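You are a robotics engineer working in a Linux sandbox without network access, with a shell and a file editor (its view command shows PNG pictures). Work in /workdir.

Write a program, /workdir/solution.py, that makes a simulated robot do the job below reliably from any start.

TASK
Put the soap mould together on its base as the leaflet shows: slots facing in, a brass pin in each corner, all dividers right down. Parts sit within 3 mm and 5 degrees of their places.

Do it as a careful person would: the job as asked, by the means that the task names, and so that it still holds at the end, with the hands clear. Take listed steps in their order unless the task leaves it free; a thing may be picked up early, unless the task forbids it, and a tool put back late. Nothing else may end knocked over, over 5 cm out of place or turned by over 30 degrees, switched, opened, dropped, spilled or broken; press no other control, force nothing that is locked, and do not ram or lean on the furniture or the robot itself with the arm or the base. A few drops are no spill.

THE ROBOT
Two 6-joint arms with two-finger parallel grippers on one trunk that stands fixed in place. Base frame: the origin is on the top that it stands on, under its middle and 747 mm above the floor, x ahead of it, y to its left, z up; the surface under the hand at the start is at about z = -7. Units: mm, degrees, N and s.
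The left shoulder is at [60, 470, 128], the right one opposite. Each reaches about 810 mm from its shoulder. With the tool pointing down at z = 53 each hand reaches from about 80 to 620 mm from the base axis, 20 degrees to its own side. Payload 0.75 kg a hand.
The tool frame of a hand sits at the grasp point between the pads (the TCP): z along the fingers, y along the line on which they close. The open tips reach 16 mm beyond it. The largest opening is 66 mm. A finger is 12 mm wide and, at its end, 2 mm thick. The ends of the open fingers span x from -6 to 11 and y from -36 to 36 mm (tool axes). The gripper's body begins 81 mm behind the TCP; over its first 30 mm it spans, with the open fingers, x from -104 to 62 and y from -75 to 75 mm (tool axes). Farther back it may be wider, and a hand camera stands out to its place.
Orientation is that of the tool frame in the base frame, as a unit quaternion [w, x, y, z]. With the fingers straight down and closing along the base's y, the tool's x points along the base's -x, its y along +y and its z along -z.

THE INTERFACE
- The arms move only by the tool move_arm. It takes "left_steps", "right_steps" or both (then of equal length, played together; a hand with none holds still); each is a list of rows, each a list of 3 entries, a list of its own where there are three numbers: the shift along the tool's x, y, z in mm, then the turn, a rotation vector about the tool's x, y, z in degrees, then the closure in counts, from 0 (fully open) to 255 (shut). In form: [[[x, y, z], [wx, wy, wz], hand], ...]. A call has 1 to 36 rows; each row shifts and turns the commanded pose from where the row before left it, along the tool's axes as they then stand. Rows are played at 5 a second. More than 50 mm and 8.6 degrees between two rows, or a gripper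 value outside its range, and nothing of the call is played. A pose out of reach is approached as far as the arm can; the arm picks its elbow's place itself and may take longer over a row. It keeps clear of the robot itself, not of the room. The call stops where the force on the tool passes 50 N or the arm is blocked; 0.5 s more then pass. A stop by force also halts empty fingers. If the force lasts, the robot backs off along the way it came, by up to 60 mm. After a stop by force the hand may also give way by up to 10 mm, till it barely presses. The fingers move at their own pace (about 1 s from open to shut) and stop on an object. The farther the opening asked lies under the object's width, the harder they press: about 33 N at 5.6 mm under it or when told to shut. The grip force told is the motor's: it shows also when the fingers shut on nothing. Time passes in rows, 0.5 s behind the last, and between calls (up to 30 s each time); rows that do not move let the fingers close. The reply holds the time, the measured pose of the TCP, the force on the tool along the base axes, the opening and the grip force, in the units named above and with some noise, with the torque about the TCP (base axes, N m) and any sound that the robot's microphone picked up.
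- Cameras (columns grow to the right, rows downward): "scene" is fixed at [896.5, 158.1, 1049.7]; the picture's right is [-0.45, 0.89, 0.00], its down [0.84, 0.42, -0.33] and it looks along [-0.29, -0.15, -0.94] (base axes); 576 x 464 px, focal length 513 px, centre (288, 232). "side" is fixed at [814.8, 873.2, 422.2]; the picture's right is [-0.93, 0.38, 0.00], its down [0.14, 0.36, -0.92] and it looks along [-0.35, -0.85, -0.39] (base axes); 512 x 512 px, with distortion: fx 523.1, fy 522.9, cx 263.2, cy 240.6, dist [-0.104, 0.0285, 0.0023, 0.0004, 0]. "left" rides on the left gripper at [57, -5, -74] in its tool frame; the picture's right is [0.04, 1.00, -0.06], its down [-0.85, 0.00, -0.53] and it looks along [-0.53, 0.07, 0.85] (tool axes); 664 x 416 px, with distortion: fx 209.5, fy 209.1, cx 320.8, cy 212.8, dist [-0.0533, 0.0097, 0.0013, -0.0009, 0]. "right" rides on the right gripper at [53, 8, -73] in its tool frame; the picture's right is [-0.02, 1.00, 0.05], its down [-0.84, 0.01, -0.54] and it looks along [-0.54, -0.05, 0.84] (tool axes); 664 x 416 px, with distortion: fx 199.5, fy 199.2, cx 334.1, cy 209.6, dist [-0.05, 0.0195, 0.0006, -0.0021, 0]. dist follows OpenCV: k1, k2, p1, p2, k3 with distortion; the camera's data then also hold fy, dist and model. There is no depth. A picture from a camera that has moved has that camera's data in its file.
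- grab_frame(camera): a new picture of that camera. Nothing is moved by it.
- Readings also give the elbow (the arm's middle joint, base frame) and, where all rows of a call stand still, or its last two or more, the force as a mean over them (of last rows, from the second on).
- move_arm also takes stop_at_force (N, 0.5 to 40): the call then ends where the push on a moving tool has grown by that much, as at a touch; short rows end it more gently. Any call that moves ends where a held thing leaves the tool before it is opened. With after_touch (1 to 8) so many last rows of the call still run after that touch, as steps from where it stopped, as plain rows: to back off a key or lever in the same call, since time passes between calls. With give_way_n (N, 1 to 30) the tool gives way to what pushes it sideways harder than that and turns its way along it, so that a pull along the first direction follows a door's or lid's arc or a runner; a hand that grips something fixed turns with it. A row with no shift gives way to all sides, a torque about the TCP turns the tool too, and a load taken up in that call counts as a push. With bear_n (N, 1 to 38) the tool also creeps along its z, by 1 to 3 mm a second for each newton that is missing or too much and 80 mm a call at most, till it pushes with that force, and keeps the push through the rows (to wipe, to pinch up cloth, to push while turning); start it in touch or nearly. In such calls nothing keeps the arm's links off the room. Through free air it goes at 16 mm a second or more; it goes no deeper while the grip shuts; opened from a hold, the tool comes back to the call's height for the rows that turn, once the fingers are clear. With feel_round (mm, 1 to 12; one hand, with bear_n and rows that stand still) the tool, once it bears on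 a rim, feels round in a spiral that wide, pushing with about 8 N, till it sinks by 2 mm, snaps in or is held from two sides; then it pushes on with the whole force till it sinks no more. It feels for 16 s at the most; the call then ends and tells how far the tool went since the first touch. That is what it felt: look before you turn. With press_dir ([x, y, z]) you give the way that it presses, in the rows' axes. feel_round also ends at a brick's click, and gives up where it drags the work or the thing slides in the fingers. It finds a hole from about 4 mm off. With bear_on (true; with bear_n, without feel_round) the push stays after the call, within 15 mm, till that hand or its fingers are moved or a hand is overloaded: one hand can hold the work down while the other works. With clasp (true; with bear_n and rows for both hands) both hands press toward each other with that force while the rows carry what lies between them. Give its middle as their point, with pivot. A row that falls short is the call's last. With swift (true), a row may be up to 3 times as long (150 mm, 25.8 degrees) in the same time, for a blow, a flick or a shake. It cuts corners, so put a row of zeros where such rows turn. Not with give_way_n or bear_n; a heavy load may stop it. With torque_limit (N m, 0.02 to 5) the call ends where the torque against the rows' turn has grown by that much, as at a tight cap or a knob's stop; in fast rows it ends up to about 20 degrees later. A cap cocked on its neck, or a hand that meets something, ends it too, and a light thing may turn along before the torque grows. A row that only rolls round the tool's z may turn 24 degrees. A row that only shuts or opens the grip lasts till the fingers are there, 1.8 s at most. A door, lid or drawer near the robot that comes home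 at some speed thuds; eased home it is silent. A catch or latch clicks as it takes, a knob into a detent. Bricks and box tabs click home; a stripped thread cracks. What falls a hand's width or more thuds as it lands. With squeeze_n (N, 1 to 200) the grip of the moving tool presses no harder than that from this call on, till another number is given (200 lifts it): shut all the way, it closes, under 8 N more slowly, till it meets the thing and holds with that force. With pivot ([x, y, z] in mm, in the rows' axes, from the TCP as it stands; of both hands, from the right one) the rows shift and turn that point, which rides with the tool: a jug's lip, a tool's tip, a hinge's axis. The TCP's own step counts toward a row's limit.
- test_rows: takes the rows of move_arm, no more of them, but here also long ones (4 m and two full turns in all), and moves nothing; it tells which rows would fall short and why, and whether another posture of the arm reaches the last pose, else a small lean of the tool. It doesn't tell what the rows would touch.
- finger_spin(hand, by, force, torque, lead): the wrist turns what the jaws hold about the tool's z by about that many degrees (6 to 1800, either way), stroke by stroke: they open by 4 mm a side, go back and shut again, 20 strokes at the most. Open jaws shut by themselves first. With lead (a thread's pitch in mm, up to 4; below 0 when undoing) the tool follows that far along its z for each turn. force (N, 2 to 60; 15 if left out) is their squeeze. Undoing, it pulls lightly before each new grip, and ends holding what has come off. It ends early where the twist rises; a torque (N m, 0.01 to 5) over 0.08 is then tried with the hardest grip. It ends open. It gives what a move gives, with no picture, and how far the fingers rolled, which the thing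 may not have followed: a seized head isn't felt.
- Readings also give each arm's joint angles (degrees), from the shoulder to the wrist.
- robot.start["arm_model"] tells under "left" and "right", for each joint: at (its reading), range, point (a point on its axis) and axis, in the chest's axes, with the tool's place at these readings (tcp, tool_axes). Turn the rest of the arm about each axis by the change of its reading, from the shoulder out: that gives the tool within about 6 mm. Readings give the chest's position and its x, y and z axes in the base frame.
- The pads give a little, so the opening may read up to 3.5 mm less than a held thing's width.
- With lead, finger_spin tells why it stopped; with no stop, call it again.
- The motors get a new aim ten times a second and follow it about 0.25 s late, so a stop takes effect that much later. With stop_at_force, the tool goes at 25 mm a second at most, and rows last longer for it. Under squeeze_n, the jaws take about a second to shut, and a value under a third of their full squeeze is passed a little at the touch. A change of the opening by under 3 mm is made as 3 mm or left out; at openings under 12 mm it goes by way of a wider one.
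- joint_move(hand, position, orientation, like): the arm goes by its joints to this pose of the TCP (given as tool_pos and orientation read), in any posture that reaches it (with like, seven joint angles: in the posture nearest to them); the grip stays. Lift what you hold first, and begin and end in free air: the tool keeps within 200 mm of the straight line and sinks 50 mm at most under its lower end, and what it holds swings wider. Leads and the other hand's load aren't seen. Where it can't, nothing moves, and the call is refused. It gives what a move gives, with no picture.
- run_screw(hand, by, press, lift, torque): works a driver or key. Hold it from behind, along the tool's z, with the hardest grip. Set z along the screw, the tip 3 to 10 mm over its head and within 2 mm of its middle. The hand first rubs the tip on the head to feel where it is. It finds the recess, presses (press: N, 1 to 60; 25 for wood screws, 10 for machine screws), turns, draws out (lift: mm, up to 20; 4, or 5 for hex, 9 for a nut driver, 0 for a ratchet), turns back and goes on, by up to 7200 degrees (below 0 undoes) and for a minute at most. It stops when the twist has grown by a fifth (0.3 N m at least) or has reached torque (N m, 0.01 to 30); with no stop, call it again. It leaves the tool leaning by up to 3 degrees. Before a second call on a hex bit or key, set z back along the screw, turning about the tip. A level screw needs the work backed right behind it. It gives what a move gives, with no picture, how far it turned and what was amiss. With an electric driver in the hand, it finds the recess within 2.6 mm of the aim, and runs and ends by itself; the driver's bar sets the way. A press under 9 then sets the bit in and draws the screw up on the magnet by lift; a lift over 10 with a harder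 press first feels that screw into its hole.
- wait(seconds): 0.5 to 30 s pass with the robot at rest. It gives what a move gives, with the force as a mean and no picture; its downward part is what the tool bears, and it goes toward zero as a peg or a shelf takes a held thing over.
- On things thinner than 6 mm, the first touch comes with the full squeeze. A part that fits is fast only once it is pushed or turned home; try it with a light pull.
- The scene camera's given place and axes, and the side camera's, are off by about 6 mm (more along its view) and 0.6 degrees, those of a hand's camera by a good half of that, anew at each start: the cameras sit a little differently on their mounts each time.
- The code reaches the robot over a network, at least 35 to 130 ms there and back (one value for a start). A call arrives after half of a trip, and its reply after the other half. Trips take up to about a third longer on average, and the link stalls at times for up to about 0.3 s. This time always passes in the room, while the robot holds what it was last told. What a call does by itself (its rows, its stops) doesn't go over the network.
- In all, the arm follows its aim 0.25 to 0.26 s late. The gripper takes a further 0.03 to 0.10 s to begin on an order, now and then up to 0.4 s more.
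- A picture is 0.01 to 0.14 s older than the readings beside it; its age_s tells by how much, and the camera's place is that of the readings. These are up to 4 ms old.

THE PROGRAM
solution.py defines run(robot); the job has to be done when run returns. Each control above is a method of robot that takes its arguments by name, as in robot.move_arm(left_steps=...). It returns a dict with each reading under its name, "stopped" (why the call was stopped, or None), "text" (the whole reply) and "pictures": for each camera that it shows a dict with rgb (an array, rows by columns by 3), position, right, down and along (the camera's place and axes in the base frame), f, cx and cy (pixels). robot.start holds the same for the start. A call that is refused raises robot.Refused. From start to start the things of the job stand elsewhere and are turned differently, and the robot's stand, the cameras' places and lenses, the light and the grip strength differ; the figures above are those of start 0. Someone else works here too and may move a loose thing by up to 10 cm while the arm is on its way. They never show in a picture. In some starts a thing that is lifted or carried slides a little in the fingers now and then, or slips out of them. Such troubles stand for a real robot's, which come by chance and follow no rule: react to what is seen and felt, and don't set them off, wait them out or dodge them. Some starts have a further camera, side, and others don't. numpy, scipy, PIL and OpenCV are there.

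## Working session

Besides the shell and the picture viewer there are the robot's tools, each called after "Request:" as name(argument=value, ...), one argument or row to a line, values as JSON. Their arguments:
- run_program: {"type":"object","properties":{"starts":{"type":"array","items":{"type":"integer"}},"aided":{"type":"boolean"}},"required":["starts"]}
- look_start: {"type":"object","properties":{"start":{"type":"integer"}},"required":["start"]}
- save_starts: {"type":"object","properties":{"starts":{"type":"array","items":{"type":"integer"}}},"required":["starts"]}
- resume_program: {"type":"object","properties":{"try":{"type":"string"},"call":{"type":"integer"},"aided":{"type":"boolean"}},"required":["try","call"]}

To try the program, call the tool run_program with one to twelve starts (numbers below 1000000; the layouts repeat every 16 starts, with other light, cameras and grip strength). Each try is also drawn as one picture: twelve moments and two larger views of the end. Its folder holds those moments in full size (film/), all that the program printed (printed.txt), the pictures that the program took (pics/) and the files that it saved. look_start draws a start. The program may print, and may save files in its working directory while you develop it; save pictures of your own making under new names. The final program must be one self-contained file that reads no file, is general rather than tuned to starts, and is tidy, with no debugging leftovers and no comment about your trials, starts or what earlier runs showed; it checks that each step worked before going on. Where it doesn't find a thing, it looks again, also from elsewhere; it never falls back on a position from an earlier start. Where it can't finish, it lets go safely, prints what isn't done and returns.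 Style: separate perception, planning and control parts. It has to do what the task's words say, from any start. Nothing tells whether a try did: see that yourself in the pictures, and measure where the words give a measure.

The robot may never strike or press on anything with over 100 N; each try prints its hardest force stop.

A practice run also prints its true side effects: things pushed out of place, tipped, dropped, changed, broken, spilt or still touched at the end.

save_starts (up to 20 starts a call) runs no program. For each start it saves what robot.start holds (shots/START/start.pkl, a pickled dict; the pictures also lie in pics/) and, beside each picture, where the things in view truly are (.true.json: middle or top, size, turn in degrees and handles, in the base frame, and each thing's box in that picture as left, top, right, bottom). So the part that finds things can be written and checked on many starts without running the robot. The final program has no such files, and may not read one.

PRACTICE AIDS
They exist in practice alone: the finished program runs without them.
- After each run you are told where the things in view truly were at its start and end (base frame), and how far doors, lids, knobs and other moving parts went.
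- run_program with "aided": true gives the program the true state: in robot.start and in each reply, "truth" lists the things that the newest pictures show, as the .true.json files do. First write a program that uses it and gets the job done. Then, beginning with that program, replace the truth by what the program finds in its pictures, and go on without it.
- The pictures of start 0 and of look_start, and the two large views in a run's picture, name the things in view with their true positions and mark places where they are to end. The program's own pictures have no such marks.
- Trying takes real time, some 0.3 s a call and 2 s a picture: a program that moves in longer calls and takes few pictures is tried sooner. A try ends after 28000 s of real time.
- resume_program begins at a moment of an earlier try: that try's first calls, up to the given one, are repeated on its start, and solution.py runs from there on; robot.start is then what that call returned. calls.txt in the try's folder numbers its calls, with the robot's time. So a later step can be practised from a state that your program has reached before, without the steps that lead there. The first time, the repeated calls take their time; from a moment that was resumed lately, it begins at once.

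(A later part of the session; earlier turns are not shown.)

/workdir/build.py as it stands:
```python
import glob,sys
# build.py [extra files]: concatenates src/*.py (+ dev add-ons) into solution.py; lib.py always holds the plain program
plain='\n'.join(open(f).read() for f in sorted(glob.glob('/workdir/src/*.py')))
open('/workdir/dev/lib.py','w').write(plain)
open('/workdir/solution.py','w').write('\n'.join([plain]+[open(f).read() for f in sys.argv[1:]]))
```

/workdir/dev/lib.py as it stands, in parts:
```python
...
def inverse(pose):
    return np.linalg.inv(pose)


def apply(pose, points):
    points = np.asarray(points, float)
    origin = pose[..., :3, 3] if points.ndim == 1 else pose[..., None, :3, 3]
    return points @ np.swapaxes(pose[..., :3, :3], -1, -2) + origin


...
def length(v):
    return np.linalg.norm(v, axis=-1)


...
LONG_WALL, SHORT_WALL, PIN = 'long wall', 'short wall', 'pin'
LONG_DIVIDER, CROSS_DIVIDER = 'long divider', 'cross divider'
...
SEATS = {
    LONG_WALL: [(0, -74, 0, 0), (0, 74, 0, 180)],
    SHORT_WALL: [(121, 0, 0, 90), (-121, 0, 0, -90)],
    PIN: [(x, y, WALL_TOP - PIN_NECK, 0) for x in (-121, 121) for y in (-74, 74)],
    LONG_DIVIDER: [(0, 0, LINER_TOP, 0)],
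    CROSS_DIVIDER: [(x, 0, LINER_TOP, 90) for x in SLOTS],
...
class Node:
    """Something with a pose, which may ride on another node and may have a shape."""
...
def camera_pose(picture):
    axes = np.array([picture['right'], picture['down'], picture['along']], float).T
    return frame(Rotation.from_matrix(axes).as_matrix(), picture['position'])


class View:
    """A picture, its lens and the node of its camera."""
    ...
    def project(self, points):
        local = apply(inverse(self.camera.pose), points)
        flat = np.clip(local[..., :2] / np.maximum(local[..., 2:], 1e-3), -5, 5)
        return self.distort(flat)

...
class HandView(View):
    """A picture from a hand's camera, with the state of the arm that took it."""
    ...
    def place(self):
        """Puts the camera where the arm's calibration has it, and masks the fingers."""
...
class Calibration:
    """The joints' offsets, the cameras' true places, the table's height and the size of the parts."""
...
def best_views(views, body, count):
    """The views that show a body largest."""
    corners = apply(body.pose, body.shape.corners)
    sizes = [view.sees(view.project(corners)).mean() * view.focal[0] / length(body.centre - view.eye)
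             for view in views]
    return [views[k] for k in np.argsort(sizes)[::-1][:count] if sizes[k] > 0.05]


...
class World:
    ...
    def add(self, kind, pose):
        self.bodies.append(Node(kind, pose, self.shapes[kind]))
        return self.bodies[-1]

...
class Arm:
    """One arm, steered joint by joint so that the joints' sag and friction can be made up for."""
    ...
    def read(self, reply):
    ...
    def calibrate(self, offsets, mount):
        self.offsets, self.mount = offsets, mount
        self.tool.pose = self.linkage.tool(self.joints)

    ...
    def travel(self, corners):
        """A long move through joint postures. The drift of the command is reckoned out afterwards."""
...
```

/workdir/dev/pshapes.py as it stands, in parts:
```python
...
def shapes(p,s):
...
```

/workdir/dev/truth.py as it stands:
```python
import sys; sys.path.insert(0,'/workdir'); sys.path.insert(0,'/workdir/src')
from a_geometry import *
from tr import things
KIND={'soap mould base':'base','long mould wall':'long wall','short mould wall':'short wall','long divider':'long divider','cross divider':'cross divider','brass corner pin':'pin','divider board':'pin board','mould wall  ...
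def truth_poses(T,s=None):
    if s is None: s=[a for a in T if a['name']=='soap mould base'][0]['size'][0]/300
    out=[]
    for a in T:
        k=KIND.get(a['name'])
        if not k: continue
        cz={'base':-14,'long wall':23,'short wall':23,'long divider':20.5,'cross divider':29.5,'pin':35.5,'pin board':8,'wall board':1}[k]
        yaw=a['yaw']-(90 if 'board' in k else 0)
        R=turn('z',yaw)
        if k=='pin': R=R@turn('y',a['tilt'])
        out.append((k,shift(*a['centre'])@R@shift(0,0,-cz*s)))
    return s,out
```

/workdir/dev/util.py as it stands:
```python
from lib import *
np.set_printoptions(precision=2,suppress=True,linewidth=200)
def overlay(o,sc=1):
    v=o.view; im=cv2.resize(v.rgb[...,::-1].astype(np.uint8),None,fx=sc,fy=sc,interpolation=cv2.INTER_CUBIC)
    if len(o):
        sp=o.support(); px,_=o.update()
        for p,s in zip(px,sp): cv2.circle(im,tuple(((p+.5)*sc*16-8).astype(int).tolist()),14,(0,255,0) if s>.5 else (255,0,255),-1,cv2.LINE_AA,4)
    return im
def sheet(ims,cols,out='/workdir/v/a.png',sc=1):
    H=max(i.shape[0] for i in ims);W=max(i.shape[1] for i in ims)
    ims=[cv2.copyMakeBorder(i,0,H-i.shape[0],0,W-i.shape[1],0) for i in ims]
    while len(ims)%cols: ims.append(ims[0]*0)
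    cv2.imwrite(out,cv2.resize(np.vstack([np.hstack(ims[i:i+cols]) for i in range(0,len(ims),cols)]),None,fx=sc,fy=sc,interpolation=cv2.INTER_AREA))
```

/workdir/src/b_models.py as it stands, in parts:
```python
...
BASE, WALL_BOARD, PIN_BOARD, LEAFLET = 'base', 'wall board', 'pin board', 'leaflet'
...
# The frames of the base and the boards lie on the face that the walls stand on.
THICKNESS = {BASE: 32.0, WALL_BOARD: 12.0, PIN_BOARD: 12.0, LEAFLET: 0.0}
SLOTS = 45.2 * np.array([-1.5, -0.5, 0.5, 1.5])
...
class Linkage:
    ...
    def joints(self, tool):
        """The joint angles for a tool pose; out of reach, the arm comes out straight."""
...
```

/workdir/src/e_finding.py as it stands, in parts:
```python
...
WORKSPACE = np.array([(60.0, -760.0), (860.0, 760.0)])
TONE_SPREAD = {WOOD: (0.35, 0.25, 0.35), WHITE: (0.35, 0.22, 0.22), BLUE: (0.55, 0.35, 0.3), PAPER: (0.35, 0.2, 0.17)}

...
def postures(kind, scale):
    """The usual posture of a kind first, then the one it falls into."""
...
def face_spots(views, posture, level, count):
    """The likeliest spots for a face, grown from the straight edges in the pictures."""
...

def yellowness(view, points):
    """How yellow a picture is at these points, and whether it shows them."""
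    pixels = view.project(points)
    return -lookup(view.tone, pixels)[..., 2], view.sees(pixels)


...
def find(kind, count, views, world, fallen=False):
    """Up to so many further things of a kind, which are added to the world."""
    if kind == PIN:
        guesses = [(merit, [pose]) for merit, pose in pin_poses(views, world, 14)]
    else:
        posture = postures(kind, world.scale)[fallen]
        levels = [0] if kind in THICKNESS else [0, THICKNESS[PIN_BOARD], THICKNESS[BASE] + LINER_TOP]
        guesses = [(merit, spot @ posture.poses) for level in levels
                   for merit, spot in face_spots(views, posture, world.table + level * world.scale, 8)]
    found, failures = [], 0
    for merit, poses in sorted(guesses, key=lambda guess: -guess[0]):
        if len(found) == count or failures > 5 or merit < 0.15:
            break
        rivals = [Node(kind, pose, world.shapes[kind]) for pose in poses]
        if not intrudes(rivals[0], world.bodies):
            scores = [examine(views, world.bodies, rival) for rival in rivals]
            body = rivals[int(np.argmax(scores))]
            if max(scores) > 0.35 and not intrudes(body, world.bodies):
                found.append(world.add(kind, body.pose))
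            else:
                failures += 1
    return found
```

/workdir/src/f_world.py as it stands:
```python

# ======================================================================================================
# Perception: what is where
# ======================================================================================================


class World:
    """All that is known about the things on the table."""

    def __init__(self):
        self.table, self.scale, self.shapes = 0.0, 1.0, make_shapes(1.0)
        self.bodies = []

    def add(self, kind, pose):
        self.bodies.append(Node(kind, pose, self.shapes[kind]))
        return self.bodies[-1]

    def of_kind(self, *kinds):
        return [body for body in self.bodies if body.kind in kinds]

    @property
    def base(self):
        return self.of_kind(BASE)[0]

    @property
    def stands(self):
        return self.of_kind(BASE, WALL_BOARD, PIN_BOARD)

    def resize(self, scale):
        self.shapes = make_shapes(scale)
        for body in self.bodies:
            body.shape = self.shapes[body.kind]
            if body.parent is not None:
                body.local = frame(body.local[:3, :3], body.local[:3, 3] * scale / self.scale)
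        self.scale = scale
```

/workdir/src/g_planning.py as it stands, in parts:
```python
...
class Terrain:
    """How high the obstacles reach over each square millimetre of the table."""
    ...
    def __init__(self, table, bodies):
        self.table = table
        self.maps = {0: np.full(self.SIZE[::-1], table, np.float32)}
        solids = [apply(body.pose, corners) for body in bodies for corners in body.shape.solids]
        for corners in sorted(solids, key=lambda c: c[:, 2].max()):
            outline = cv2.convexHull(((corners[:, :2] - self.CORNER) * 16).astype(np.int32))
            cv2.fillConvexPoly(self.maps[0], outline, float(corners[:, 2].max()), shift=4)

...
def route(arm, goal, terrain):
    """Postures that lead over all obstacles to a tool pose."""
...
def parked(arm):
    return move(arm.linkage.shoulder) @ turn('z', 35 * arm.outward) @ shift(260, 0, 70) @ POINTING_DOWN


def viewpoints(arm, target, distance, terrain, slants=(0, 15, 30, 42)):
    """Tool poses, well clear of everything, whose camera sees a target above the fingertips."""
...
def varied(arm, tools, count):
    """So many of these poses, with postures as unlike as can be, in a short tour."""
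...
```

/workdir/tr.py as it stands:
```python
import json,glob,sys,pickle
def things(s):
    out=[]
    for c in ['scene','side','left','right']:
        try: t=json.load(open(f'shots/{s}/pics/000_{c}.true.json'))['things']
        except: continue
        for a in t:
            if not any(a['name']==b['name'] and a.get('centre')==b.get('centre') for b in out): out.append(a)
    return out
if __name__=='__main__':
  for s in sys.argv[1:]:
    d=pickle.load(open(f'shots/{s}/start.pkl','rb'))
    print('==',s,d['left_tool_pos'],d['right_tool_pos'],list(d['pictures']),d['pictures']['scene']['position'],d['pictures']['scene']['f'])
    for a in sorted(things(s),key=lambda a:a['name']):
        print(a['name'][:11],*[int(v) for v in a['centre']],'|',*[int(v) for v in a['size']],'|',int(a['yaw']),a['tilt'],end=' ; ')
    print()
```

View /workdir/v/a.png

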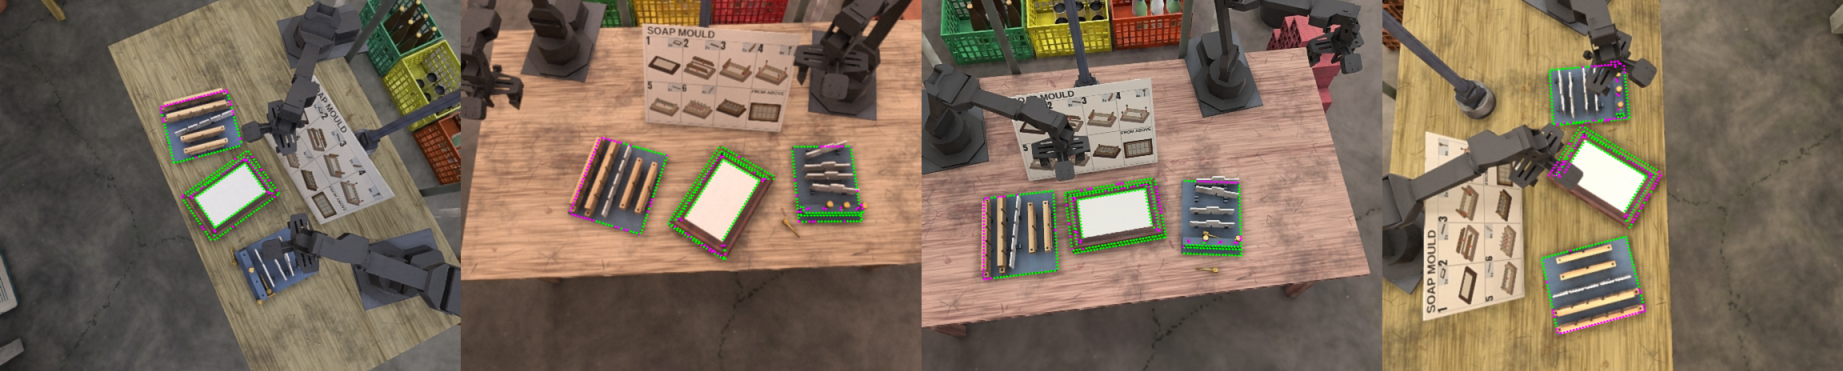

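```bash
cd /workdir && python - <<'EOF'
import re
p='src/e_finding.py'; s=open(p).read()
s=s.replace("PAPER: (0.35, 0.2, 0.17)","PAPER: (0.55, 0.3, 0.2)")
s=s.replace('''def yellowness(''','''def rough_scale(views, table):
    """The size of the parts, going by the base's white liner."""
    scales = np.arange(0.9, 1.11, 0.025)
    merits = [sum(merit for merit, _ in face_spots(views, postures(BASE, k)[0], table, 1)) for k in scales]
    return scales[np.argmax(merits)]


def yellowness(''')
s=s.replace("max(scores) > 0.35","max(scores) > 0.28")
open(p,'w').write(s)
p='src/g_planning.py'; s=open(p).read()
s=s.replace("float(corners[:, 2].max()), shift=4)","float(max(corners[:, 2].max(), table)), shift=4)")
open(p,'w').write(s)
p='src/f_world.py'; s=open(p).read()
s=s.replace("= 0.0, 1.0, make","= -6.0, 1.0, make")
open(p,'w').write(s)
p='src/b_models.py'; s=open(p).read()
s=s.replace("BASE: 32.0,","BASE: 32.7,")
open(p,'w').write(s)
EOF
cat > dev/z_survey.py <<'EOF'
import pickle
def run(robot):
    arms=[Arm(robot,s) for s in('left','right')]; w=World(); D={'start':robot.start,'hand':[]}
    def save(): pickle.dump(D,open('survey.pkl','wb'))
    def look(a):
        r=robot.grab_frame(camera=a.side); D['hand'].append((a.side,r['pictures'][a.side],a.reading,a.width,r.get('truth')))
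    for a in arms: a.travel([a.linkage.joints(parked(a))])
    r=robot.grab_frame(camera='scene'); p=r['pictures']['scene']; D['scene']=p; D['truth']=r.get('truth'); save()
    fv=[View(p,Node('c',camera_pose(p)))]; w.resize(rough_scale(fv,w.table))
    for k in THICKNESS:
        if not find(k,1,fv,w): print('no',k); return
    ter=Terrain(w.table+70,w.bodies)
    for a in arms:
        board=min(w.of_kind(WALL_BOARD,PIN_BOARD),key=lambda b:length(b.centre-a.linkage.shoulder))
        for tgt,d,c in((board.centre,260,4),(w.base.centre,230,5)):
            for i,T in enumerate(varied(a,viewpoints(a,tgt,d,ter),c)):
                a.opening=(66,20)[i%2]; a.travel(route(a,T,ter)); look(a)
        a.travel(route(a,parked(a),ter))
    save(); print(len(D['hand']))
EOF
python build.py dev/z_survey.py
```

```text
(no output)
```

Request:
run_program(
  starts=[16,17,18,20,21,22,23,24,25,26,28,30],
  aided=true,
)

```text
start 16: the program ran to its end; ended at 113 s after 42 calls; force stops 0; side effects: none; picture: runs/014_start16/film.png
truly, at the start (base frame, mm): soap mould base middle [542.0, -18.0, 15.0], turned 31.0 degrees; long mould wall middle [552.0, -437.0, 31.0], turned 19.0 degrees; short mould wall middle [503.0, -290.0, 31.0], turned 19.0 degrees; long mould wall middle [535.0, -388.0, 31.0], turned 19.0 degrees; short mould wall middle [486.0, -242.0, 31.0], turned 19.0 degrees; long divider middle [519.0, -339.0, 28.0], turned 19.0 degrees; cross divider middle [324.0, 297.0, 38.0], turned -87.0 degrees; brass corner pin middle [618.0, 240.0, 0.0], turned 53.0 degrees; cross divider middle [390.0, 293.0, 38.0], turned -86.0 degrees; brass corner pin middle [553.0, 277.0, 44.0], turned 94.0 degrees; cross divider middle [438.0,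 297.0, 38.0], turned -86.0 degrees; brass corner pin middle [549.0, 331.0, 44.0], turned 94.0 degrees; cross divider middle [487.0, 300.0, 38.0], turned -86.0 degrees; brass corner pin middle [518.0, 413.0, 0.0], turned -63.0 degrees; soap mould leaflet middle [203.0, -33.0, 126.0], turned 104.0 degrees; divider board middle [449.0, 297.0, 15.0], turned 94.0 degrees
truly, at the end (base frame, mm): soap mould base middle [542.0, -18.0, 15.0], turned 31.0 degrees; long mould wall middle [552.0, -437.0, 31.0], turned 19.0 degrees; short mould wall middle [503.0, -290.0, 31.0], turned 19.0 degrees; long mould wall middle [535.0, -388.0, 31.0], turned 19.0 degrees; short mould wall middle [486.0, -242.0, 31.0], turned 19.0 degrees; long divider middle [519.0, -339.0, 28.0], turned 19.0 degrees; cross divider middle [324.0, 297.0, 38.0], turned -87.0 degrees; brass corner pin middle [618.0, 240.0, 0.0], turned 53.0 degrees; cross divider middle [390.0, 293.0, 38.0], turned -86.0 degrees; brass corner pin middle [553.0, 277.0, 44.0], turned 94.0 degrees; cross divider middle [438.0, 297.0, 38.0], turned -86.0 degrees; brass corner pin middle [549.0, 331.0, 44.0], turned 94.0 degrees; cross divider middle [487.0, 300.0, 38.0], turned -86.0 degrees; brass corner pin middle [518.0, 413.0, 0.0], turned -63.0 degrees; mould wall board middle [519.0, -339.0, 7.0], turned 109.0 degrees; divider board middle [449.0, 297.0, 15.0], turned 94.0 degrees
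18

start 17: the program ran to its end; ended at 117 s after 43 calls; force stops 0; side effects: none; picture: runs/014_start17/film.png
truly, at the start (base frame, mm): soap mould base middle [540.0, 11.0, 18.0], turned 99.0 degrees; long mould wall middle [548.0, -380.0, 32.0], turned 18.0 degrees; short mould wall middle [506.0, -248.0, 32.0], turned 18.0 degrees; long mould wall middle [534.0, -336.0, 32.0], turned 18.0 degrees; short mould wall middle [492.0, -204.0, 32.0], turned 18.0 degrees; long divider middle [520.0, -292.0, 30.0], turned 18.0 degrees; cross divider middle [373.0, 298.0, 38.0], turned -67.0 degrees; brass corner pin middle [638.0, 259.0, 4.0], turned -103.0 degrees; cross divider middle [416.0, 300.0, 38.0], turned -87.0 degrees; brass corner pin middle [561.0, 284.0, 44.0], turned 93.0 degrees; cross divider middle [459.0, 303.0, 38.0], turned -87.0 degrees; brass corner pin middle [559.0, 332.0, 44.0], turned 93.0 degrees; cross divider middle [502.0, 305.0, 38.0], turned -87.0 degrees; brass corner pin middle [543.0, 435.0, 4.0], turned -32.0 degrees; soap mould leaflet middle [208.0, -8.0, 131.0], turned 79.0 degrees; divider board middle [469.0, 303.0, 18.0], turned 93.0 degrees
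truly, at the end (base frame, mm): soap mould base middle [540.0, 11.0, 18.0], turned 99.0 degrees; long mould wall middle [548.0, -380.0, 32.0], turned 18.0 degrees; short mould wall middle [506.0, -248.0, 32.0], turned 18.0 degrees; long mould wall middle [534.0, -336.0, 32.0], turned 18.0 degrees; short mould wall middle [492.0, -204.0, 32.0], turned 18.0 degrees; long divider middle [520.0, -292.0, 30.0], turned 18.0 degrees; cross divider middle [373.0, 298.0, 38.0], turned -67.0 degrees; brass corner pin middle [638.0, 259.0, 4.0], turned -103.0 degrees; cross divider middle [416.0, 300.0, 38.0], turned -87.0 degrees; brass corner pin middle [561.0, 284.0, 44.0], turned 93.0 degrees; cross divider middle [459.0, 303.0, 38.0], turned -87.0 degrees; brass corner pin middle [559.0, 332.0, 44.0], turned 93.0 degrees; cross divider middle [502.0, 305.0, 38.0], turned -87.0 degrees; brass corner pin middle [543.0, 435.0, 4.0], turned -32.0 degrees; divider board middle [469.0, 303.0, 18.0], turned 93.0 degrees
18

start 18: the program ran to its end; ended at 120 s after 45 calls; force stops 0; side effects: none; picture: runs/014_start18/film.png
truly, at the start (base frame, mm): soap mould base middle [494.0, -83.0, 21.0], turned -103.0 degrees; long mould wall middle [441.0, -486.0, 37.0], turned -12.0 degrees; short mould wall middle [474.0, -335.0, 37.0], turned -12.0 degrees; long mould wall middle [452.0, -436.0, 37.0], turned -12.0 degrees; short mould wall middle [485.0, -285.0, 37.0], turned -12.0 degrees; long divider middle [463.0, -386.0, 34.0], turned -12.0 degrees; cross divider middle [432.0, 252.0, 44.0], turned -105.0 degrees; brass corner pin middle [566.0, 112.0, 16.0], turned 134.0 degrees; cross divider middle [466.0, 254.0, 44.0], turned -102.0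 degrees; brass corner pin middle [625.0, 172.0, 50.0], turned 75.0 degrees; cross divider middle [525.0, 226.0, 44.0], turned -105.0 degrees; brass corner pin middle [618.0, 235.0, 19.0], turned -13.0 degrees; cross divider middle [578.0, 215.0, 44.0], turned -112.0 degrees; brass corner pin middle [626.0, 301.0, 16.0], turned 160.0 degrees; soap mould leaflet middle [182.0, 5.0, 132.0], turned 71.0 degrees; mould wall board middle [463.0, -386.0, 13.0], turned 78.0 degrees
truly, at the end (base frame, mm): soap mould base middle [494.0, -83.0, 21.0], turned -103.0 degrees; long mould wall middle [441.0, -486.0, 37.0], turned -12.0 degrees; short mould wall middle [474.0, -335.0, 37.0], turned -12.0 degrees; long mould wall middle [452.0, -436.0, 37.0], turned -12.0 degrees; short mould wall middle [485.0, -285.0, 37.0], turned -12.0 degrees; long divider middle [463.0, -386.0, 34.0], turned -12.0 degrees; cross divider middle [432.0, 252.0, 44.0], turned -105.0 degrees; brass corner pin middle [566.0, 112.0, 16.0], turned 134.0 degrees; cross divider middle [466.0, 254.0, 44.0], turned -102.0 degrees; brass corner pin middle [625.0, 172.0, 50.0], turned 75.0 degrees; cross divider middle [525.0, 226.0, 44.0], turned -105.0 degrees; brass corner pin middle [618.0, 235.0, 19.0], turned -13.0 degrees; cross divider middle [578.0, 215.0, 44.0], turned -112.0 degrees; brass corner pin middle [626.0, 301.0, 16.0], turned 160.0 degrees; mould wall board middle [463.0, -386.0, 13.0], turned 78.0 degrees
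18

start 20: the program ran to its end; ended at 122 s after 44 calls; force stops 0; side effects: none; picture: runs/014_start20/film.png
truly, at the start (base frame, mm): soap mould base middle [459.0, -43.0, 12.0], turned 109.0 degrees; long mould wall middle [441.0, -492.0, 27.0], turned -12.0 degrees; short mould wall middle [482.0, -348.0, 27.0], turned -12.0 degrees; long mould wall middle [452.0, -444.0, 27.0], turned -12.0 degrees; short mould wall middle [483.0, -298.0, 27.0], turned -12.0 degrees; long divider middle [453.0, -388.0, 25.0], turned -5.0 degrees; cross divider middle [372.0, 270.0, 34.0], turned -90.0 degrees; brass corner pin middle [613.0, 166.0, 21.0], turned 91.0 degrees; cross divider middle [448.0, 238.0, 34.0], turned 81.0 degrees; brass corner pin middle [589.0, 223.0, 40.0], turned 39.0 degrees; cross divider middle [480.0, 256.0, 34.0], turned -93.0 degrees; brass corner pin middle [589.0, 277.0, 40.0], turned 87.0 degrees; cross divider middle [533.0, 249.0, 34.0], turned -86.0 degrees; brass corner pin middle [548.0, 344.0, 9.0], turned -151.0 degrees; soap mould leaflet middle [164.0, -91.0, 123.0], turned 85.0 degrees; mould wall board middle [462.0, -395.0, 4.0], turned 78.0 degrees
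truly, at the end (base frame, mm): soap mould base middle [459.0, -43.0, 12.0], turned 109.0 degrees; long mould wall middle [441.0, -492.0, 27.0], turned -12.0 degrees; short mould wall middle [482.0, -348.0, 27.0], turned -12.0 degrees; long mould wall middle [452.0, -444.0, 27.0], turned -12.0 degrees; short mould wall middle [483.0, -298.0, 27.0], turned -12.0 degrees; long divider middle [453.0, -388.0, 25.0], turned -5.0 degrees; cross divider middle [372.0, 270.0, 34.0], turned -90.0 degrees; brass corner pin middle [613.0, 166.0, 21.0], turned 91.0 degrees; cross divider middle [448.0, 238.0, 34.0], turned 81.0 degrees; brass corner pin middle [589.0, 223.0, 40.0], turned 39.0 degrees; cross divider middle [480.0, 256.0, 34.0], turned -93.0 degrees; brass corner pin middle [589.0, 277.0, 40.0], turned 87.0 degrees; cross divider middle [533.0, 249.0, 34.0], turned -86.0 degrees; brass corner pin middle [548.0, 344.0, 9.0], turned -151.0 degrees; mould wall board middle [462.0, -395.0, 4.0], turned 78.0 degrees
18

start 21: the program ran to its end; ended at 129 s after 45 calls; force stops 0; side effects: none; picture: runs/014_start21/film.png
truly, at the start (base frame, mm): soap mould base middle [487.0, 46.0, 15.0], turned 7.0 degrees; long mould wall middle [471.0, -345.0, 30.0], turned 11.0 degrees; short mould wall middle [445.0, -207.0, 30.0], turned 11.0 degrees; long mould wall middle [462.0, -299.0, 30.0], turned 11.0 degrees; short mould wall middle [436.0, -161.0, 30.0], turned 11.0 degrees; long divider middle [454.0, -253.0, 28.0], turned 11.0 degrees; cross divider middle [376.0, 343.0, 37.0], turned 83.0 degrees; brass corner pin middle [537.0, 214.0, 10.0], turned 47.0 degrees; cross divider middle [436.0, 332.0, 37.0], turned 65.0 degrees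; brass corner pin middle [572.0, 280.0, 42.0], turned 83.0 degrees; cross divider middle [485.0, 314.0, 37.0], turned -96.0 degrees; brass corner pin middle [555.0, 328.0, 14.0], turned -10.0 degrees; cross divider middle [517.0, 312.0, 37.0], turned -97.0 degrees; brass corner pin middle [564.0, 394.0, 24.0], turned -126.0 degrees; soap mould leaflet middle [177.0, -1.0, 129.0], turned 90.0 degrees; divider board middle [483.0, 316.0, 15.0], turned 83.0 degrees
truly, at the end (base frame, mm): soap mould base middle [487.0, 46.0, 15.0], turned 7.0 degrees; long mould wall middle [471.0, -345.0, 30.0], turned 11.0 degrees; short mould wall middle [445.0, -207.0, 30.0], turned 11.0 degrees; long mould wall middle [462.0, -299.0, 30.0], turned 11.0 degrees; short mould wall middle [436.0, -161.0, 30.0], turned 11.0 degrees; long divider middle [454.0, -253.0, 28.0], turned 11.0 degrees; cross divider middle [376.0, 343.0, 37.0], turned 83.0 degrees; brass corner pin middle [537.0, 214.0, 10.0], turned 47.0 degrees; cross divider middle [436.0, 332.0, 37.0], turned 65.0 degrees; brass corner pin middle [572.0, 280.0, 42.0], turned 83.0 degrees; cross divider middle [485.0, 314.0, 37.0], turned -96.0 degrees; brass corner pin middle [555.0, 328.0, 14.0], turned -10.0 degrees; cross divider middle [517.0, 312.0, 37.0], turned -97.0 degrees; brass corner pin middle [564.0, 394.0, 24.0], turned -126.0 degrees; divider board middle [483.0, 316.0, 15.0], turned 83.0 degrees
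18

start 22: the program ran to its end; ended at 127 s after 46 calls; force stops 0; side effects: none; picture: runs/014_start22/film.png
truly, at the start (base frame, mm): soap mould base middle [507.0, -58.0, 13.0], turned 60.0 degrees; long mould wall middle [434.0, -461.0, 28.0], turned -13.0 degrees; short mould wall middle [467.0, -319.0, 28.0], turned 168.0 degrees; long mould wall middle [445.0, -414.0, 28.0], turned -13.0 degrees; short mould wall middle [478.0, -272.0, 28.0], turned -13.0 degrees; long divider middle [456.0, -366.0, 26.0], turned -13.0 degrees; cross divider middle [418.0, 258.0, 35.0], turned -102.0 degrees; brass corner pin middle [646.0, 104.0, 0.0], turned 126.0 degrees; cross divider middle [476.0, 246.0, 35.0], turned -100.0 degrees; brass corner pin middle [620.0, 194.0, 41.0], turned 79.0 degrees; cross divider middle [503.0, 244.0, 35.0], turned -101.0 degrees; brass corner pin middle [630.0, 243.0, 41.0], turned 79.0 degrees; cross divider middle [566.0, 229.0, 35.0], turned -101.0 degrees; brass corner pin middle [624.0, 351.0, 0.0], turned -82.0 degrees; soap mould leaflet middle [159.0, -53.0, 126.0], turned 81.0 degrees; divider board middle [531.0, 235.0, 13.0], turned 79.0 degrees
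truly, at the end (base frame, mm): soap mould base middle [507.0, -58.0, 13.0], turned 60.0 degrees; long mould wall middle [434.0, -461.0, 28.0], turned -13.0 degrees; short mould wall middle [467.0, -319.0, 28.0], turned 168.0 degrees; long mould wall middle [445.0, -414.0, 28.0], turned -13.0 degrees; short mould wall middle [478.0, -272.0, 28.0], turned -13.0 degrees; long divider middle [456.0, -366.0, 26.0], turned -13.0 degrees; cross divider middle [418.0, 258.0, 35.0], turned -102.0 degrees; brass corner pin middle [646.0, 104.0, 0.0], turned 126.0 degrees; cross divider middle [476.0, 246.0, 35.0], turned -100.0 degrees; brass corner pin middle [620.0, 194.0, 41.0], turned 79.0 degrees; cross divider middle [503.0, 244.0, 35.0], turned -101.0 degrees; brass corner pin middle [630.0, 243.0, 41.0], turned 79.0 degrees; cross divider middle [566.0, 229.0, 35.0], turned -101.0 degrees; brass corner pin middle [624.0, 351.0, 0.0], turned -82.0 degrees; mould wall board middle [456.0, -366.0, 6.0], turned 77.0 degrees
18

start 23: the program ran to its end; ended at 117 s after 43 calls; force stops 0; side effects: none; picture: runs/014_start23/film.png
truly, at the start (base frame, mm): soap mould base middle [526.0, 68.0, 18.0], turned -159.0 degrees; long mould wall middle [570.0, -316.0, 33.0], turned 1.0 degrees; short mould wall middle [568.0, -173.0, 33.0], turned 1.0 degrees; long mould wall middle [569.0, -268.0, 33.0], turned 1.0 degrees; short mould wall middle [568.0, -126.0, 33.0], turned 1.0 degrees; long divider middle [553.0, -217.0, 30.0], turned 8.0 degrees; cross divider middle [310.0, 321.0, 39.0], turned -82.0 degrees; brass corner pin middle [571.0, 278.0, 4.0], turned -179.0 degrees; cross divider middle [391.0, 322.0, 39.0], turned -86.0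 degrees; brass corner pin middle [522.0, 332.0, 45.0], turned 101.0 degrees; cross divider middle [431.0, 332.0, 39.0], turned -76.0 degrees; brass corner pin middle [485.0, 399.0, 16.0], turned -170.0 degrees; cross divider middle [475.0, 342.0, 39.0], turned -78.0 degrees; brass corner pin middle [493.0, 446.0, 18.0], turned 104.0 degrees; soap mould leaflet middle [199.0, 23.0, 131.0], turned 106.0 degrees; divider board middle [425.0, 339.0, 18.0], turned 101.0 degrees
truly, at the end (base frame, mm): soap mould base middle [526.0, 68.0, 18.0], turned -159.0 degrees; long mould wall middle [570.0, -316.0, 33.0], turned 1.0 degrees; short mould wall middle [568.0, -173.0, 33.0], turned 1.0 degrees; long mould wall middle [569.0, -268.0, 33.0], turned 1.0 degrees; short mould wall middle [568.0, -126.0, 33.0], turned 1.0 degrees; long divider middle [553.0, -217.0, 30.0], turned 8.0 degrees; cross divider middle [310.0, 321.0, 39.0], turned -82.0 degrees; brass corner pin middle [571.0, 278.0, 4.0], turned -179.0 degrees; cross divider middle [391.0, 322.0, 39.0], turned -86.0 degrees; brass corner pin middle [522.0, 332.0, 45.0], turned 101.0 degrees; cross divider middle [431.0, 332.0, 39.0], turned -76.0 degrees; brass corner pin middle [485.0, 399.0, 16.0], turned -170.0 degrees; cross divider middle [475.0, 342.0, 39.0], turned -78.0 degrees; brass corner pin middle [493.0, 446.0, 18.0], turned 104.0 degrees; divider board middle [425.0, 339.0, 18.0], turned 101.0 degrees
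18

start 24: the program ran to its end; ended at 6 s after 3 calls; force stops 0; side effects: none; picture: runs/014_start24/film.png
truly, at the start (base frame, mm): soap mould base middle [508.0, 128.0, 16.0], turned 156.0 degrees; long mould wall middle [484.0, -270.0, 30.0], turned -8.0 degrees; short mould wall middle [504.0, -135.0, 30.0], turned -8.0 degrees; long mould wall middle [491.0, -225.0, 30.0], turned -8.0 degrees; short mould wall middle [510.0, -90.0, 30.0], turned -8.0 degrees; long divider middle [497.0, -180.0, 28.0], turned -8.0 degrees; cross divider middle [310.0, 411.0, 37.0], turned -62.0 degrees; brass corner pin middle [558.0, 333.0, 3.0], turned 145.0 degrees; cross divider middle [366.0, 415.0, 37.0], turned -80.0 degrees; brass corner pin middle [494.0, 416.0, 42.0], turned 99.0 degrees; cross divider middle [394.0, 424.0, 37.0], turned -81.0 degrees; brass corner pin middle [489.0, 462.0, 42.0], turned 99.0 degrees; cross divider middle [430.0, 441.0, 37.0], turned -88.0 degrees; brass corner pin middle [483.0, 509.0, 42.0], turned 99.0 degrees; soap mould leaflet middle [173.0, 63.0, 130.0], turned 94.0 degrees; divider board middle [403.0, 425.0, 16.0], turned 99.0 degrees
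truly, at the end (base frame, mm): soap mould base middle [508.0, 128.0, 16.0], turned 156.0 degrees; long mould wall middle [484.0, -270.0, 30.0], turned -8.0 degrees; short mould wall middle [504.0, -135.0, 30.0], turned -8.0 degrees; long mould wall middle [491.0, -225.0, 30.0], turned -8.0 degrees; short mould wall middle [510.0, -90.0, 30.0], turned -8.0 degrees; long divider middle [497.0, -180.0, 28.0], turned -8.0 degrees; cross divider middle [310.0, 411.0, 37.0], turned -62.0 degrees; brass corner pin middle [558.0, 333.0, 3.0], turned 145.0 degrees; cross divider middle [366.0, 415.0, 37.0], turned -80.0 degrees; brass corner pin middle [494.0, 416.0, 42.0], turned 99.0 degrees; cross divider middle [394.0, 424.0, 37.0], turned -81.0 degrees; brass corner pin middle [489.0, 462.0, 42.0], turned 99.0 degrees; cross divider middle [430.0, 441.0, 37.0], turned -88.0 degrees; brass corner pin middle [483.0, 509.0, 42.0], turned 99.0 degrees; divider board middle [403.0, 425.0, 16.0], turned 99.0 degrees
no leaflet

start 25: the program ran to its end; ended at 113 s after 43 calls; force stops 0; side effects: none; picture: runs/014_start25/film.png
truly, at the start (base frame, mm): soap mould base middle [448.0, 0.0, 15.0], turned 87.0 degrees; long mould wall middle [435.0, -391.0, 29.0], turned -7.0 degrees; short mould wall middle [442.0, -253.0, 29.0], turned -6.0 degrees; long mould wall middle [432.0, -344.0, 29.0], turned -6.0 degrees; short mould wall middle [447.0, -207.0, 29.0], turned -6.0 degrees; long divider middle [437.0, -304.0, 27.0], turned -13.0 degrees; cross divider middle [417.0, 338.0, 35.0], turned -102.0 degrees; brass corner pin middle [677.0, 233.0, 1.0], turned 139.0 degrees; cross divider middle [453.0, 326.0, 35.0], turned -114.0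 degrees; brass corner pin middle [601.0, 244.0, 41.0], turned 35.0 degrees; cross divider middle [509.0, 293.0, 35.0], turned 75.0 degrees; brass corner pin middle [586.0, 280.0, 13.0], turned 157.0 degrees; cross divider middle [551.0, 282.0, 35.0], turned 75.0 degrees; brass corner pin middle [624.0, 337.0, 41.0], turned 75.0 degrees; soap mould leaflet middle [187.0, -29.0, 128.0], turned 86.0 degrees; mould wall board middle [437.0, -298.0, 8.0], turned 84.0 degrees
truly, at the end (base frame, mm): soap mould base middle [448.0, 0.0, 15.0], turned 87.0 degrees; long mould wall middle [435.0, -391.0, 29.0], turned -7.0 degrees; short mould wall middle [442.0, -253.0, 29.0], turned -6.0 degrees; long mould wall middle [432.0, -344.0, 29.0], turned -6.0 degrees; short mould wall middle [447.0, -207.0, 29.0], turned -6.0 degrees; long divider middle [437.0, -304.0, 27.0], turned -13.0 degrees; cross divider middle [417.0, 338.0, 35.0], turned -102.0 degrees; brass corner pin middle [677.0, 233.0, 1.0], turned 139.0 degrees; cross divider middle [453.0, 326.0, 35.0], turned -114.0 degrees; brass corner pin middle [601.0, 244.0, 41.0], turned 35.0 degrees; cross divider middle [509.0, 293.0, 35.0], turned 75.0 degrees; brass corner pin middle [586.0, 280.0, 13.0], turned 157.0 degrees; cross divider middle [551.0, 282.0, 35.0], turned 75.0 degrees; brass corner pin middle [624.0, 337.0, 41.0], turned 75.0 degrees; mould wall board middle [437.0, -298.0, 8.0], turned 84.0 degrees
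18

start 26: the program ran to its end; ended at 109 s after 35 calls; force stops 0; side effects: none; picture: runs/014_start26/film.png
truly, at the start (base frame, mm): soap mould base middle [500.0, -178.0, 17.0], turned -111.0 degrees; long mould wall middle [361.0, -539.0, 31.0], turned -16.0 degrees; short mould wall middle [398.0, -407.0, 31.0], turned -16.0 degrees; long mould wall middle [373.0, -495.0, 31.0], turned -16.0 degrees; short mould wall middle [410.0, -363.0, 31.0], turned -16.0 degrees; long divider middle [385.0, -451.0, 29.0], turned -16.0 degrees; cross divider middle [408.0, 113.0, 38.0], turned -87.0 degrees; brass corner pin middle [614.0, 39.0, 43.0], turned 91.0 degrees; cross divider middle [453.0, 120.0, 38.0], turned -84.0 degrees; brass corner pin middle [613.0, 86.0, 43.0], turned 91.0 degrees; cross divider middle [497.0, 117.0, 38.0], turned -93.0 degrees; brass corner pin middle [611.0, 134.0, 43.0], turned 91.0 degrees; cross divider middle [553.0, 107.0, 38.0], turned 91.0 degrees; brass corner pin middle [566.0, 139.0, 37.0], turned -18.0 degrees; soap mould leaflet middle [180.0, -60.0, 131.0], turned 75.0 degrees; mould wall board middle [385.0, -451.0, 10.0], turned 74.0 degrees
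truly, at the end (base frame, mm): soap mould base middle [500.0, -178.0, 17.0], turned -111.0 degrees; long mould wall middle [361.0, -539.0, 31.0], turned -16.0 degrees; short mould wall middle [398.0, -407.0, 31.0], turned -16.0 degrees; long mould wall middle [373.0, -495.0, 31.0], turned -16.0 degrees; short mould wall middle [410.0, -363.0, 31.0], turned -16.0 degrees; long divider middle [385.0, -451.0, 29.0], turned -16.0 degrees; cross divider middle [408.0, 113.0, 38.0], turned -87.0 degrees; brass corner pin middle [614.0, 39.0, 43.0], turned 91.0 degrees; cross divider middle [453.0, 120.0, 38.0], turned -84.0 degrees; brass corner pin middle [613.0, 86.0, 43.0], turned 91.0 degrees; cross divider middle [497.0, 117.0, 38.0], turned -93.0 degrees; brass corner pin middle [611.0, 134.0, 43.0], turned 91.0 degrees; cross divider middle [553.0, 107.0, 38.0], turned 91.0 degrees; brass corner pin middle [566.0, 139.0, 37.0], turned -18.0 degrees; mould wall board middle [385.0, -451.0, 10.0], turned 74.0 degrees
14

start 28: the program ran to its end; ended at 118 s after 43 calls; force stops 0; side effects: none; picture: runs/014_start28/film.png
truly, at the start (base frame, mm): soap mould base middle [511.0, 98.0, 15.0], turned 3.0 degrees; long mould wall middle [487.0, -334.0, 31.0], turned -26.0 degrees; short mould wall middle [555.0, -199.0, 31.0], turned -27.0 degrees; long mould wall middle [510.0, -289.0, 31.0], turned -27.0 degrees; short mould wall middle [578.0, -155.0, 31.0], turned -27.0 degrees; long divider middle [532.0, -244.0, 28.0], turned -26.0 degrees; cross divider middle [341.0, 350.0, 38.0], turned -86.0 degrees; brass corner pin middle [585.0, 278.0, 14.0], turned 2.0 degrees; cross divider middle [404.0, 352.0, 38.0], turned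 -90.0 degrees; brass corner pin middle [561.0, 326.0, 44.0], turned 90.0 degrees; cross divider middle [451.0, 352.0, 38.0], turned -90.0 degrees; brass corner pin middle [561.0, 378.0, 44.0], turned 90.0 degrees; cross divider middle [498.0, 352.0, 38.0], turned 107.0 degrees; brass corner pin middle [544.0, 495.0, 1.0], turned -29.0 degrees; divider board middle [462.0, 352.0, 15.0], turned 90.0 degrees
truly, at the end (base frame, mm): soap mould base middle [511.0, 98.0, 15.0], turned 3.0 degrees; long mould wall middle [487.0, -334.0, 31.0], turned -26.0 degrees; short mould wall middle [555.0, -199.0, 31.0], turned -27.0 degrees; long mould wall middle [510.0, -289.0, 31.0], turned -27.0 degrees; short mould wall middle [578.0, -155.0, 31.0], turned -27.0 degrees; long divider middle [532.0, -244.0, 28.0], turned -26.0 degrees; cross divider middle [341.0, 350.0, 38.0], turned -86.0 degrees; brass corner pin middle [585.0, 278.0, 14.0], turned 2.0 degrees; cross divider middle [404.0, 352.0, 38.0], turned -90.0 degrees; brass corner pin middle [561.0, 326.0, 44.0], turned 90.0 degrees; cross divider middle [451.0, 352.0, 38.0], turned -90.0 degrees; brass corner pin middle [561.0, 378.0, 44.0], turned 90.0 degrees; cross divider middle [498.0, 352.0, 38.0], turned 107.0 degrees; brass corner pin middle [544.0, 495.0, 1.0], turned -29.0 degrees; divider board middle [462.0, 352.0, 15.0], turned 90.0 degrees
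18

start 30: the program ran to its end; ended at 108 s after 41 calls; force stops 0; side effects: none; picture: runs/014_start30/film.png
truly, at the start (base frame, mm): soap mould base middle [463.0, 3.0, 11.0], turned 0.0 degrees; long mould wall middle [664.0, -344.0, 25.0], turned 46.0 degrees; short mould wall middle [566.0, -248.0, 25.0], turned 46.0 degrees; long mould wall middle [631.0, -312.0, 25.0], turned 46.0 degrees; short mould wall middle [533.0, -217.0, 25.0], turned 46.0 degrees; long divider middle [599.0, -280.0, 23.0], turned 46.0 degrees; cross divider middle [216.0, 156.0, 31.0], turned -51.0 degrees; brass corner pin middle [397.0, 200.0, 37.0], turned 127.0 degrees; cross divider middle [246.0, 163.0, 31.0], turned -54.0 degrees; brass corner pin middle [368.0, 238.0, 37.0], turned 127.0 degrees; cross divider middle [274.0, 197.0, 31.0], turned -53.0 degrees; brass corner pin middle [340.0, 276.0, 37.0], turned 127.0 degrees; cross divider middle [302.0, 212.0, 31.0], turned -55.0 degrees; brass corner pin middle [312.0, 314.0, 37.0], turned 127.0 degrees; divider board middle [282.0, 203.0, 11.0], turned 127.0 degrees; soap mould leaflet middle [250.0, -297.0, 124.0], turned 126.0 degrees
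truly, at the end (base frame, mm): soap mould base middle [463.0, 3.0, 11.0], turned 0.0 degrees; long mould wall middle [664.0, -344.0, 25.0], turned 46.0 degrees; short mould wall middle [566.0, -248.0, 25.0], turned 46.0 degrees; long mould wall middle [631.0, -312.0, 25.0], turned 46.0 degrees; short mould wall middle [533.0, -217.0, 25.0], turned 46.0 degrees; long divider middle [599.0, -280.0, 23.0], turned 46.0 degrees; cross divider middle [216.0, 156.0, 31.0], turned -51.0 degrees; brass corner pin middle [397.0, 200.0, 37.0], turned 127.0 degrees; cross divider middle [246.0, 163.0, 31.0], turned -54.0 degrees; brass corner pin middle [368.0, 238.0, 37.0], turned 127.0 degrees; cross divider middle [274.0, 197.0, 31.0], turned -53.0 degrees; brass corner pin middle [340.0, 276.0, 37.0], turned 127.0 degrees; cross divider middle [302.0, 212.0, 31.0], turned -55.0 degrees; brass corner pin middle [312.0, 314.0, 37.0], turned 127.0 degrees; soap mould leaflet middle [250.0, -297.0, 124.0], turned 126.0 degrees
18
```

```bash
cd /workdir
cat > dev/sv.py <<'EOF'
from util import *
import lib,pickle,time,sys,os,types
from truth import truth_poses,things
STARTS=[16,17,18,20,21,22,23,25,26,28,30]
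def load(st,fresh=False):
    D=pickle.load(open(f'/workdir/runs/014_start{st}/survey.pkl','rb')); robot=types.SimpleNamespace(start=D['start'])
    arms=[Arm(robot,s) for s in('left','right')]; w=World(); p=D['scene']; fv=[View(p,Node('c',camera_pose(p)))]; hv=[]
    for side,p,q,wd,_ in D['hand']:
        a=arms[side=='right']; a.reading,a.width=q,wd; hv.append(HandView(p,a))
    f=f'/workdir/v/cal{st}.pkl'
    if fresh or not os.path.exists(f):
        w.resize(rough_scale(fv,w.table))
        for k in THICKNESS: find(k,1,fv,w)
        c=Calibration(w,arms,fv,hv); ok=c.run(); s,B=truth_poses(things(st)); print(st,ok,c.values[:12],c.values[-2:],round(100*s,2),(w.base.pose-[P for k,P in B if k=='base'][0])[:3,3])
        pickle.dump((w.table,w.scale,[(b.kind,b.pose) for b in w.bodies],[(a.offsets,a.mount) for a in arms],fv[0].camera.pose),open(f,'wb')); w=World()
    w.table,s,bs,cal,fv[0].camera.pose=pickle.load(open(f,'rb')); w.resize(s)
    for k,P in bs: w.add(k,P)
    for a,c in zip(arms,cal): a.calibrate(*c); a.reading=a.linkage.joints(parked(a))-a.offsets; a.width=66; a.calibrate(*c)
    for v in hv: v.place()
    return w,arms,fv,hv
if __name__=='__main__':
    for st in map(int,sys.argv[1:]): load(st,True)
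EOF
export OMP_NUM_THREADS=1 OPENBLAS_NUM_THREADS=1; (python dev/sv.py 16 17 18 20 21 & python dev/sv.py 22 23 25 26 28 30; wait)
```

```text
16 True [-0.65 -0.5   0.38  0.69 -1.45 -0.62 -0.17  0.14 -0.38 -0.33  0.95 -0.35] [ -5.78 107.08] 107.33 [ 0.27 -2.61 -0.79]
17 True [ 1.29 -0.19 -0.01 -2.94 -0.73 -4.02 -0.91 -0.05 -0.19  2.81 -1.39 -0.62] [-1.6  95.71] 96.0 [ 5.56  1.8  -1.74]
18 True [ 0.17  0.44 -0.33 -1.3   0.63  2.1   0.36  0.03  0.28 -1.89  1.3  -1.82] [ -2.37 106.72] 107.0 [-4.5  -3.94 -3.45]
20 True [-0.22 -0.06  0.22  1.57  0.16  1.98  1.82  0.38 -0.33 -3.86 -1.02 -2.36] [-10.24 103.82] 103.67 [ 0.49  2.7  -2.8 ]
21 True [-0.18  0.04 -0.34  0.68 -0.01 -0.98 -0.73 -0.31  0.13  2.18 -0.39 -2.07] [-3.6  97.59] 97.67 [ 2.57  0.64 -0.36]
22 True [-2.32  0.59 -0.32  6.27 -0.6   0.79 -0.23  0.04  0.18  0.28  0.65  2.99] [ -9.   101.15] 101.0 [-2.15  0.93 -3.07]
23 True [-0.2   0.27 -0.14  0.72 -0.46  3.51 -0.08  0.23 -0.39  0.11  0.2   0.21] [-2.64 98.95] 99.0 [ 1.38 -0.66 -2.14]
25 True [-0.01  0.1  -0.02 -0.12  1.16 -0.09  2.23  0.42 -0.13 -6.43  0.81  2.7 ] [-5.84 95.98] 96.0 [-4.33 -2.02 -2.9 ]
26 True [-0.04  0.18 -0.05  0.91  0.15  0.6  -0.29  0.1   0.2   1.34 -1.24  1.52] [-3.47 94.81] 95.0 [ 1.76  1.89 -2.77]
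28 True [-0.21  0.    0.33  0.33 -0.54  2.15 -0.2   0.17 -0.01  0.21  0.53 -1.53] [ -7.04 104.68] 105.0 [-1.2  -0.68 -2.51]
30 True [-1.69  0.17 -0.31  3.92 -1.64 -3.87 -0.3   0.07 -0.46 -0.09  0.47  2.56] [-7.79 94.95] 95.0 [ 3.9  -1.48 -1.04]
```

```bash
cd /workdir && cat > dev/t_parts.py <<'EOF'
from sv import *
ex=lib.examine; sc=[]
def examine(*a): r=ex(*a); sc.append(int(100*r)); return r
lib.examine=examine
for st in map(int,sys.argv[1:]):
    w,arms,fv,hv=load(st); s,B=truth_poses(things(st)); out=f'{st} '
    for k in (LONG_WALL,SHORT_WALL,LONG_DIVIDER,CROSS_DIVIDER,PIN):
        sc.clear(); t=time.time(); f=find(k,len(SEATS[k]),fv+hv,w); T=[apply(P,w.shapes[k].centre) for kk,P in B if kk==k]
        out+=f'| {k[0]}{k.split()[-1][0]} {sc} e={[int(min(length(b.centre-c) for c in T)) for b in f]} {time.time()-t:.0f}s '.replace(', ',',')
    print(out); pickle.dump([(b.kind,b.pose) for b in w.bodies],open(f'v/parts{st}.pkl','wb'))
EOF
export OMP_NUM_THREADS=1 OPENBLAS_NUM_THREADS=1; (python dev/t_parts.py 16 17 18 20 21 & python dev/t_parts.py 22 23 25 26 28 30; wait)
```

```text
16 | lw [56,50,73,66] e=[3,3] 5s | sw [72,69,82,70] e=[3,2] 4s | ld [80] e=[3] 4s | cd [77,77,36,33] e=[2,3,295,377] 4s | pp [24,33,29,45,6,6,3,3,2] e=[4,5,3] 4s 
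17 | lw [47,59,74,63] e=[6,6] 5s | sw [70,63,71,71] e=[6,6] 4s | ld [73] e=[6] 4s | cd [74,63,56,34] e=[4,4,4,340] 4s | pp [43,30,9,8,39,2,2] e=[3,5,5] 3s 
18 | lw [68,54,62,75] e=[6,6] 5s | sw [70,64,74,65] e=[6,6] 4s | ld [74] e=[6] 4s | cd [85,82,82,78] e=[4,3,3,4] 4s | pp [29,17,38,6,5,10,2,0] e=[4,4] 3s 
20 | lw [49,38,67,57] e=[4,4] 5s | sw [61,65,62,57] e=[4,4] 4s | ld [74] e=[4] 4s | cd [44,91,83,26,20,38] e=[2,1,2,267] 4s | pp [26,51,30,7,12,21,4,3] e=[4,3] 3s 
21 | lw [59,48,72,62] e=[2,1] 5s | sw [68,61,79,67] e=[2,2] 4s | ld [74] e=[1] 4s | cd [64,86,93,31] e=[2,2,2,257] 3s | pp [52,38,3,19,7,9,3,2] e=[2,2] 3s 
22 | lw [55,46,22,23,68,55] e=[3,4] 5s | sw [71,77,75,70] e=[3,3] 4s | ld [84] e=[3] 4s | cd [73,84,85,78] e=[2,2,1,2] 4s | pp [59,79,61,61] e=[1,1,2,3] 3s 
23 | lw [64,49,62,73] e=[2,1] 5s | sw [70,64,88,80] e=[1,1] 4s | ld [87] e=[0] 4s | cd [67,75,90,94] e=[1,2,2,1] 4s | pp [2,8,2,3,38,16,6] e=[1] 3s 
25 | lw [51,49,76,68] e=[5,6] 5s | sw [52,54,73,71] e=[5,4] 4s | ld [57] e=[310] 4s | cd [71,41,63,35] e=[4,601,3,604] 3s | pp [27,52,14,8,4,1,6] e=[1] 3s 
26 | lw [59,50,48,43] e=[3,3] 4s | sw [68,74,65,74] e=[3,3] 3s | ld [80] e=[3] 3s | cd [68,72,55,18,51] e=[3,2,341,307] 3s | pp [16,3,0,19,26,0] e=[] 2s 
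28 | lw [61,52,53,69] e=[2,2] 5s | sw [59,53,74,65] e=[2,2] 5s | ld [84] e=[1] 4s | cd [76,75,77,0,40] e=[1,1,1,282] 4s | pp [36,39,40,10,6] e=[2,0,1] 3s 
30 | lw [51,41,75,66] e=[4,4] 5s | sw [69,63,66,60] e=[4,4] 4s | ld [74] e=[4] 4s | cd [80,75,76,79] e=[5,5,5,5] 3s | pp [0,51,2,1,0,47,1,12] e=[11,8] 3s 
```

```bash
cd /workdir && cat > dev/t_pinshow.py <<'EOF'
from sv import *
ims=[]
for st in map(int,sys.argv[1:]):
    w,arms,fv,hv=load(st); s,B=truth_poses(things(st))
    for k,P in B:
        if k==PIN:
            b=Node(k,P,w.shapes[k]); vs=(best_views(hv,b,3)+fv*3)[:3]+fv
            for v in vs:
                c=v.project(b.centre); r=int(max(20,52*v.focal[0]/apply(inverse(v.camera.pose),b.centre)[2]))
                ims.append(cv2.resize(cv2.getRectSubPix(v.rgb[...,::-1].astype(np.uint8),(2*r,2*r),tuple(c)),(110,110),interpolation=cv2.INTER_CUBIC))
sheet(ims,16)
EOF
python dev/t_pinshow.py 16 18 20 21 23 25 26 30
```

```text
(no output)
```

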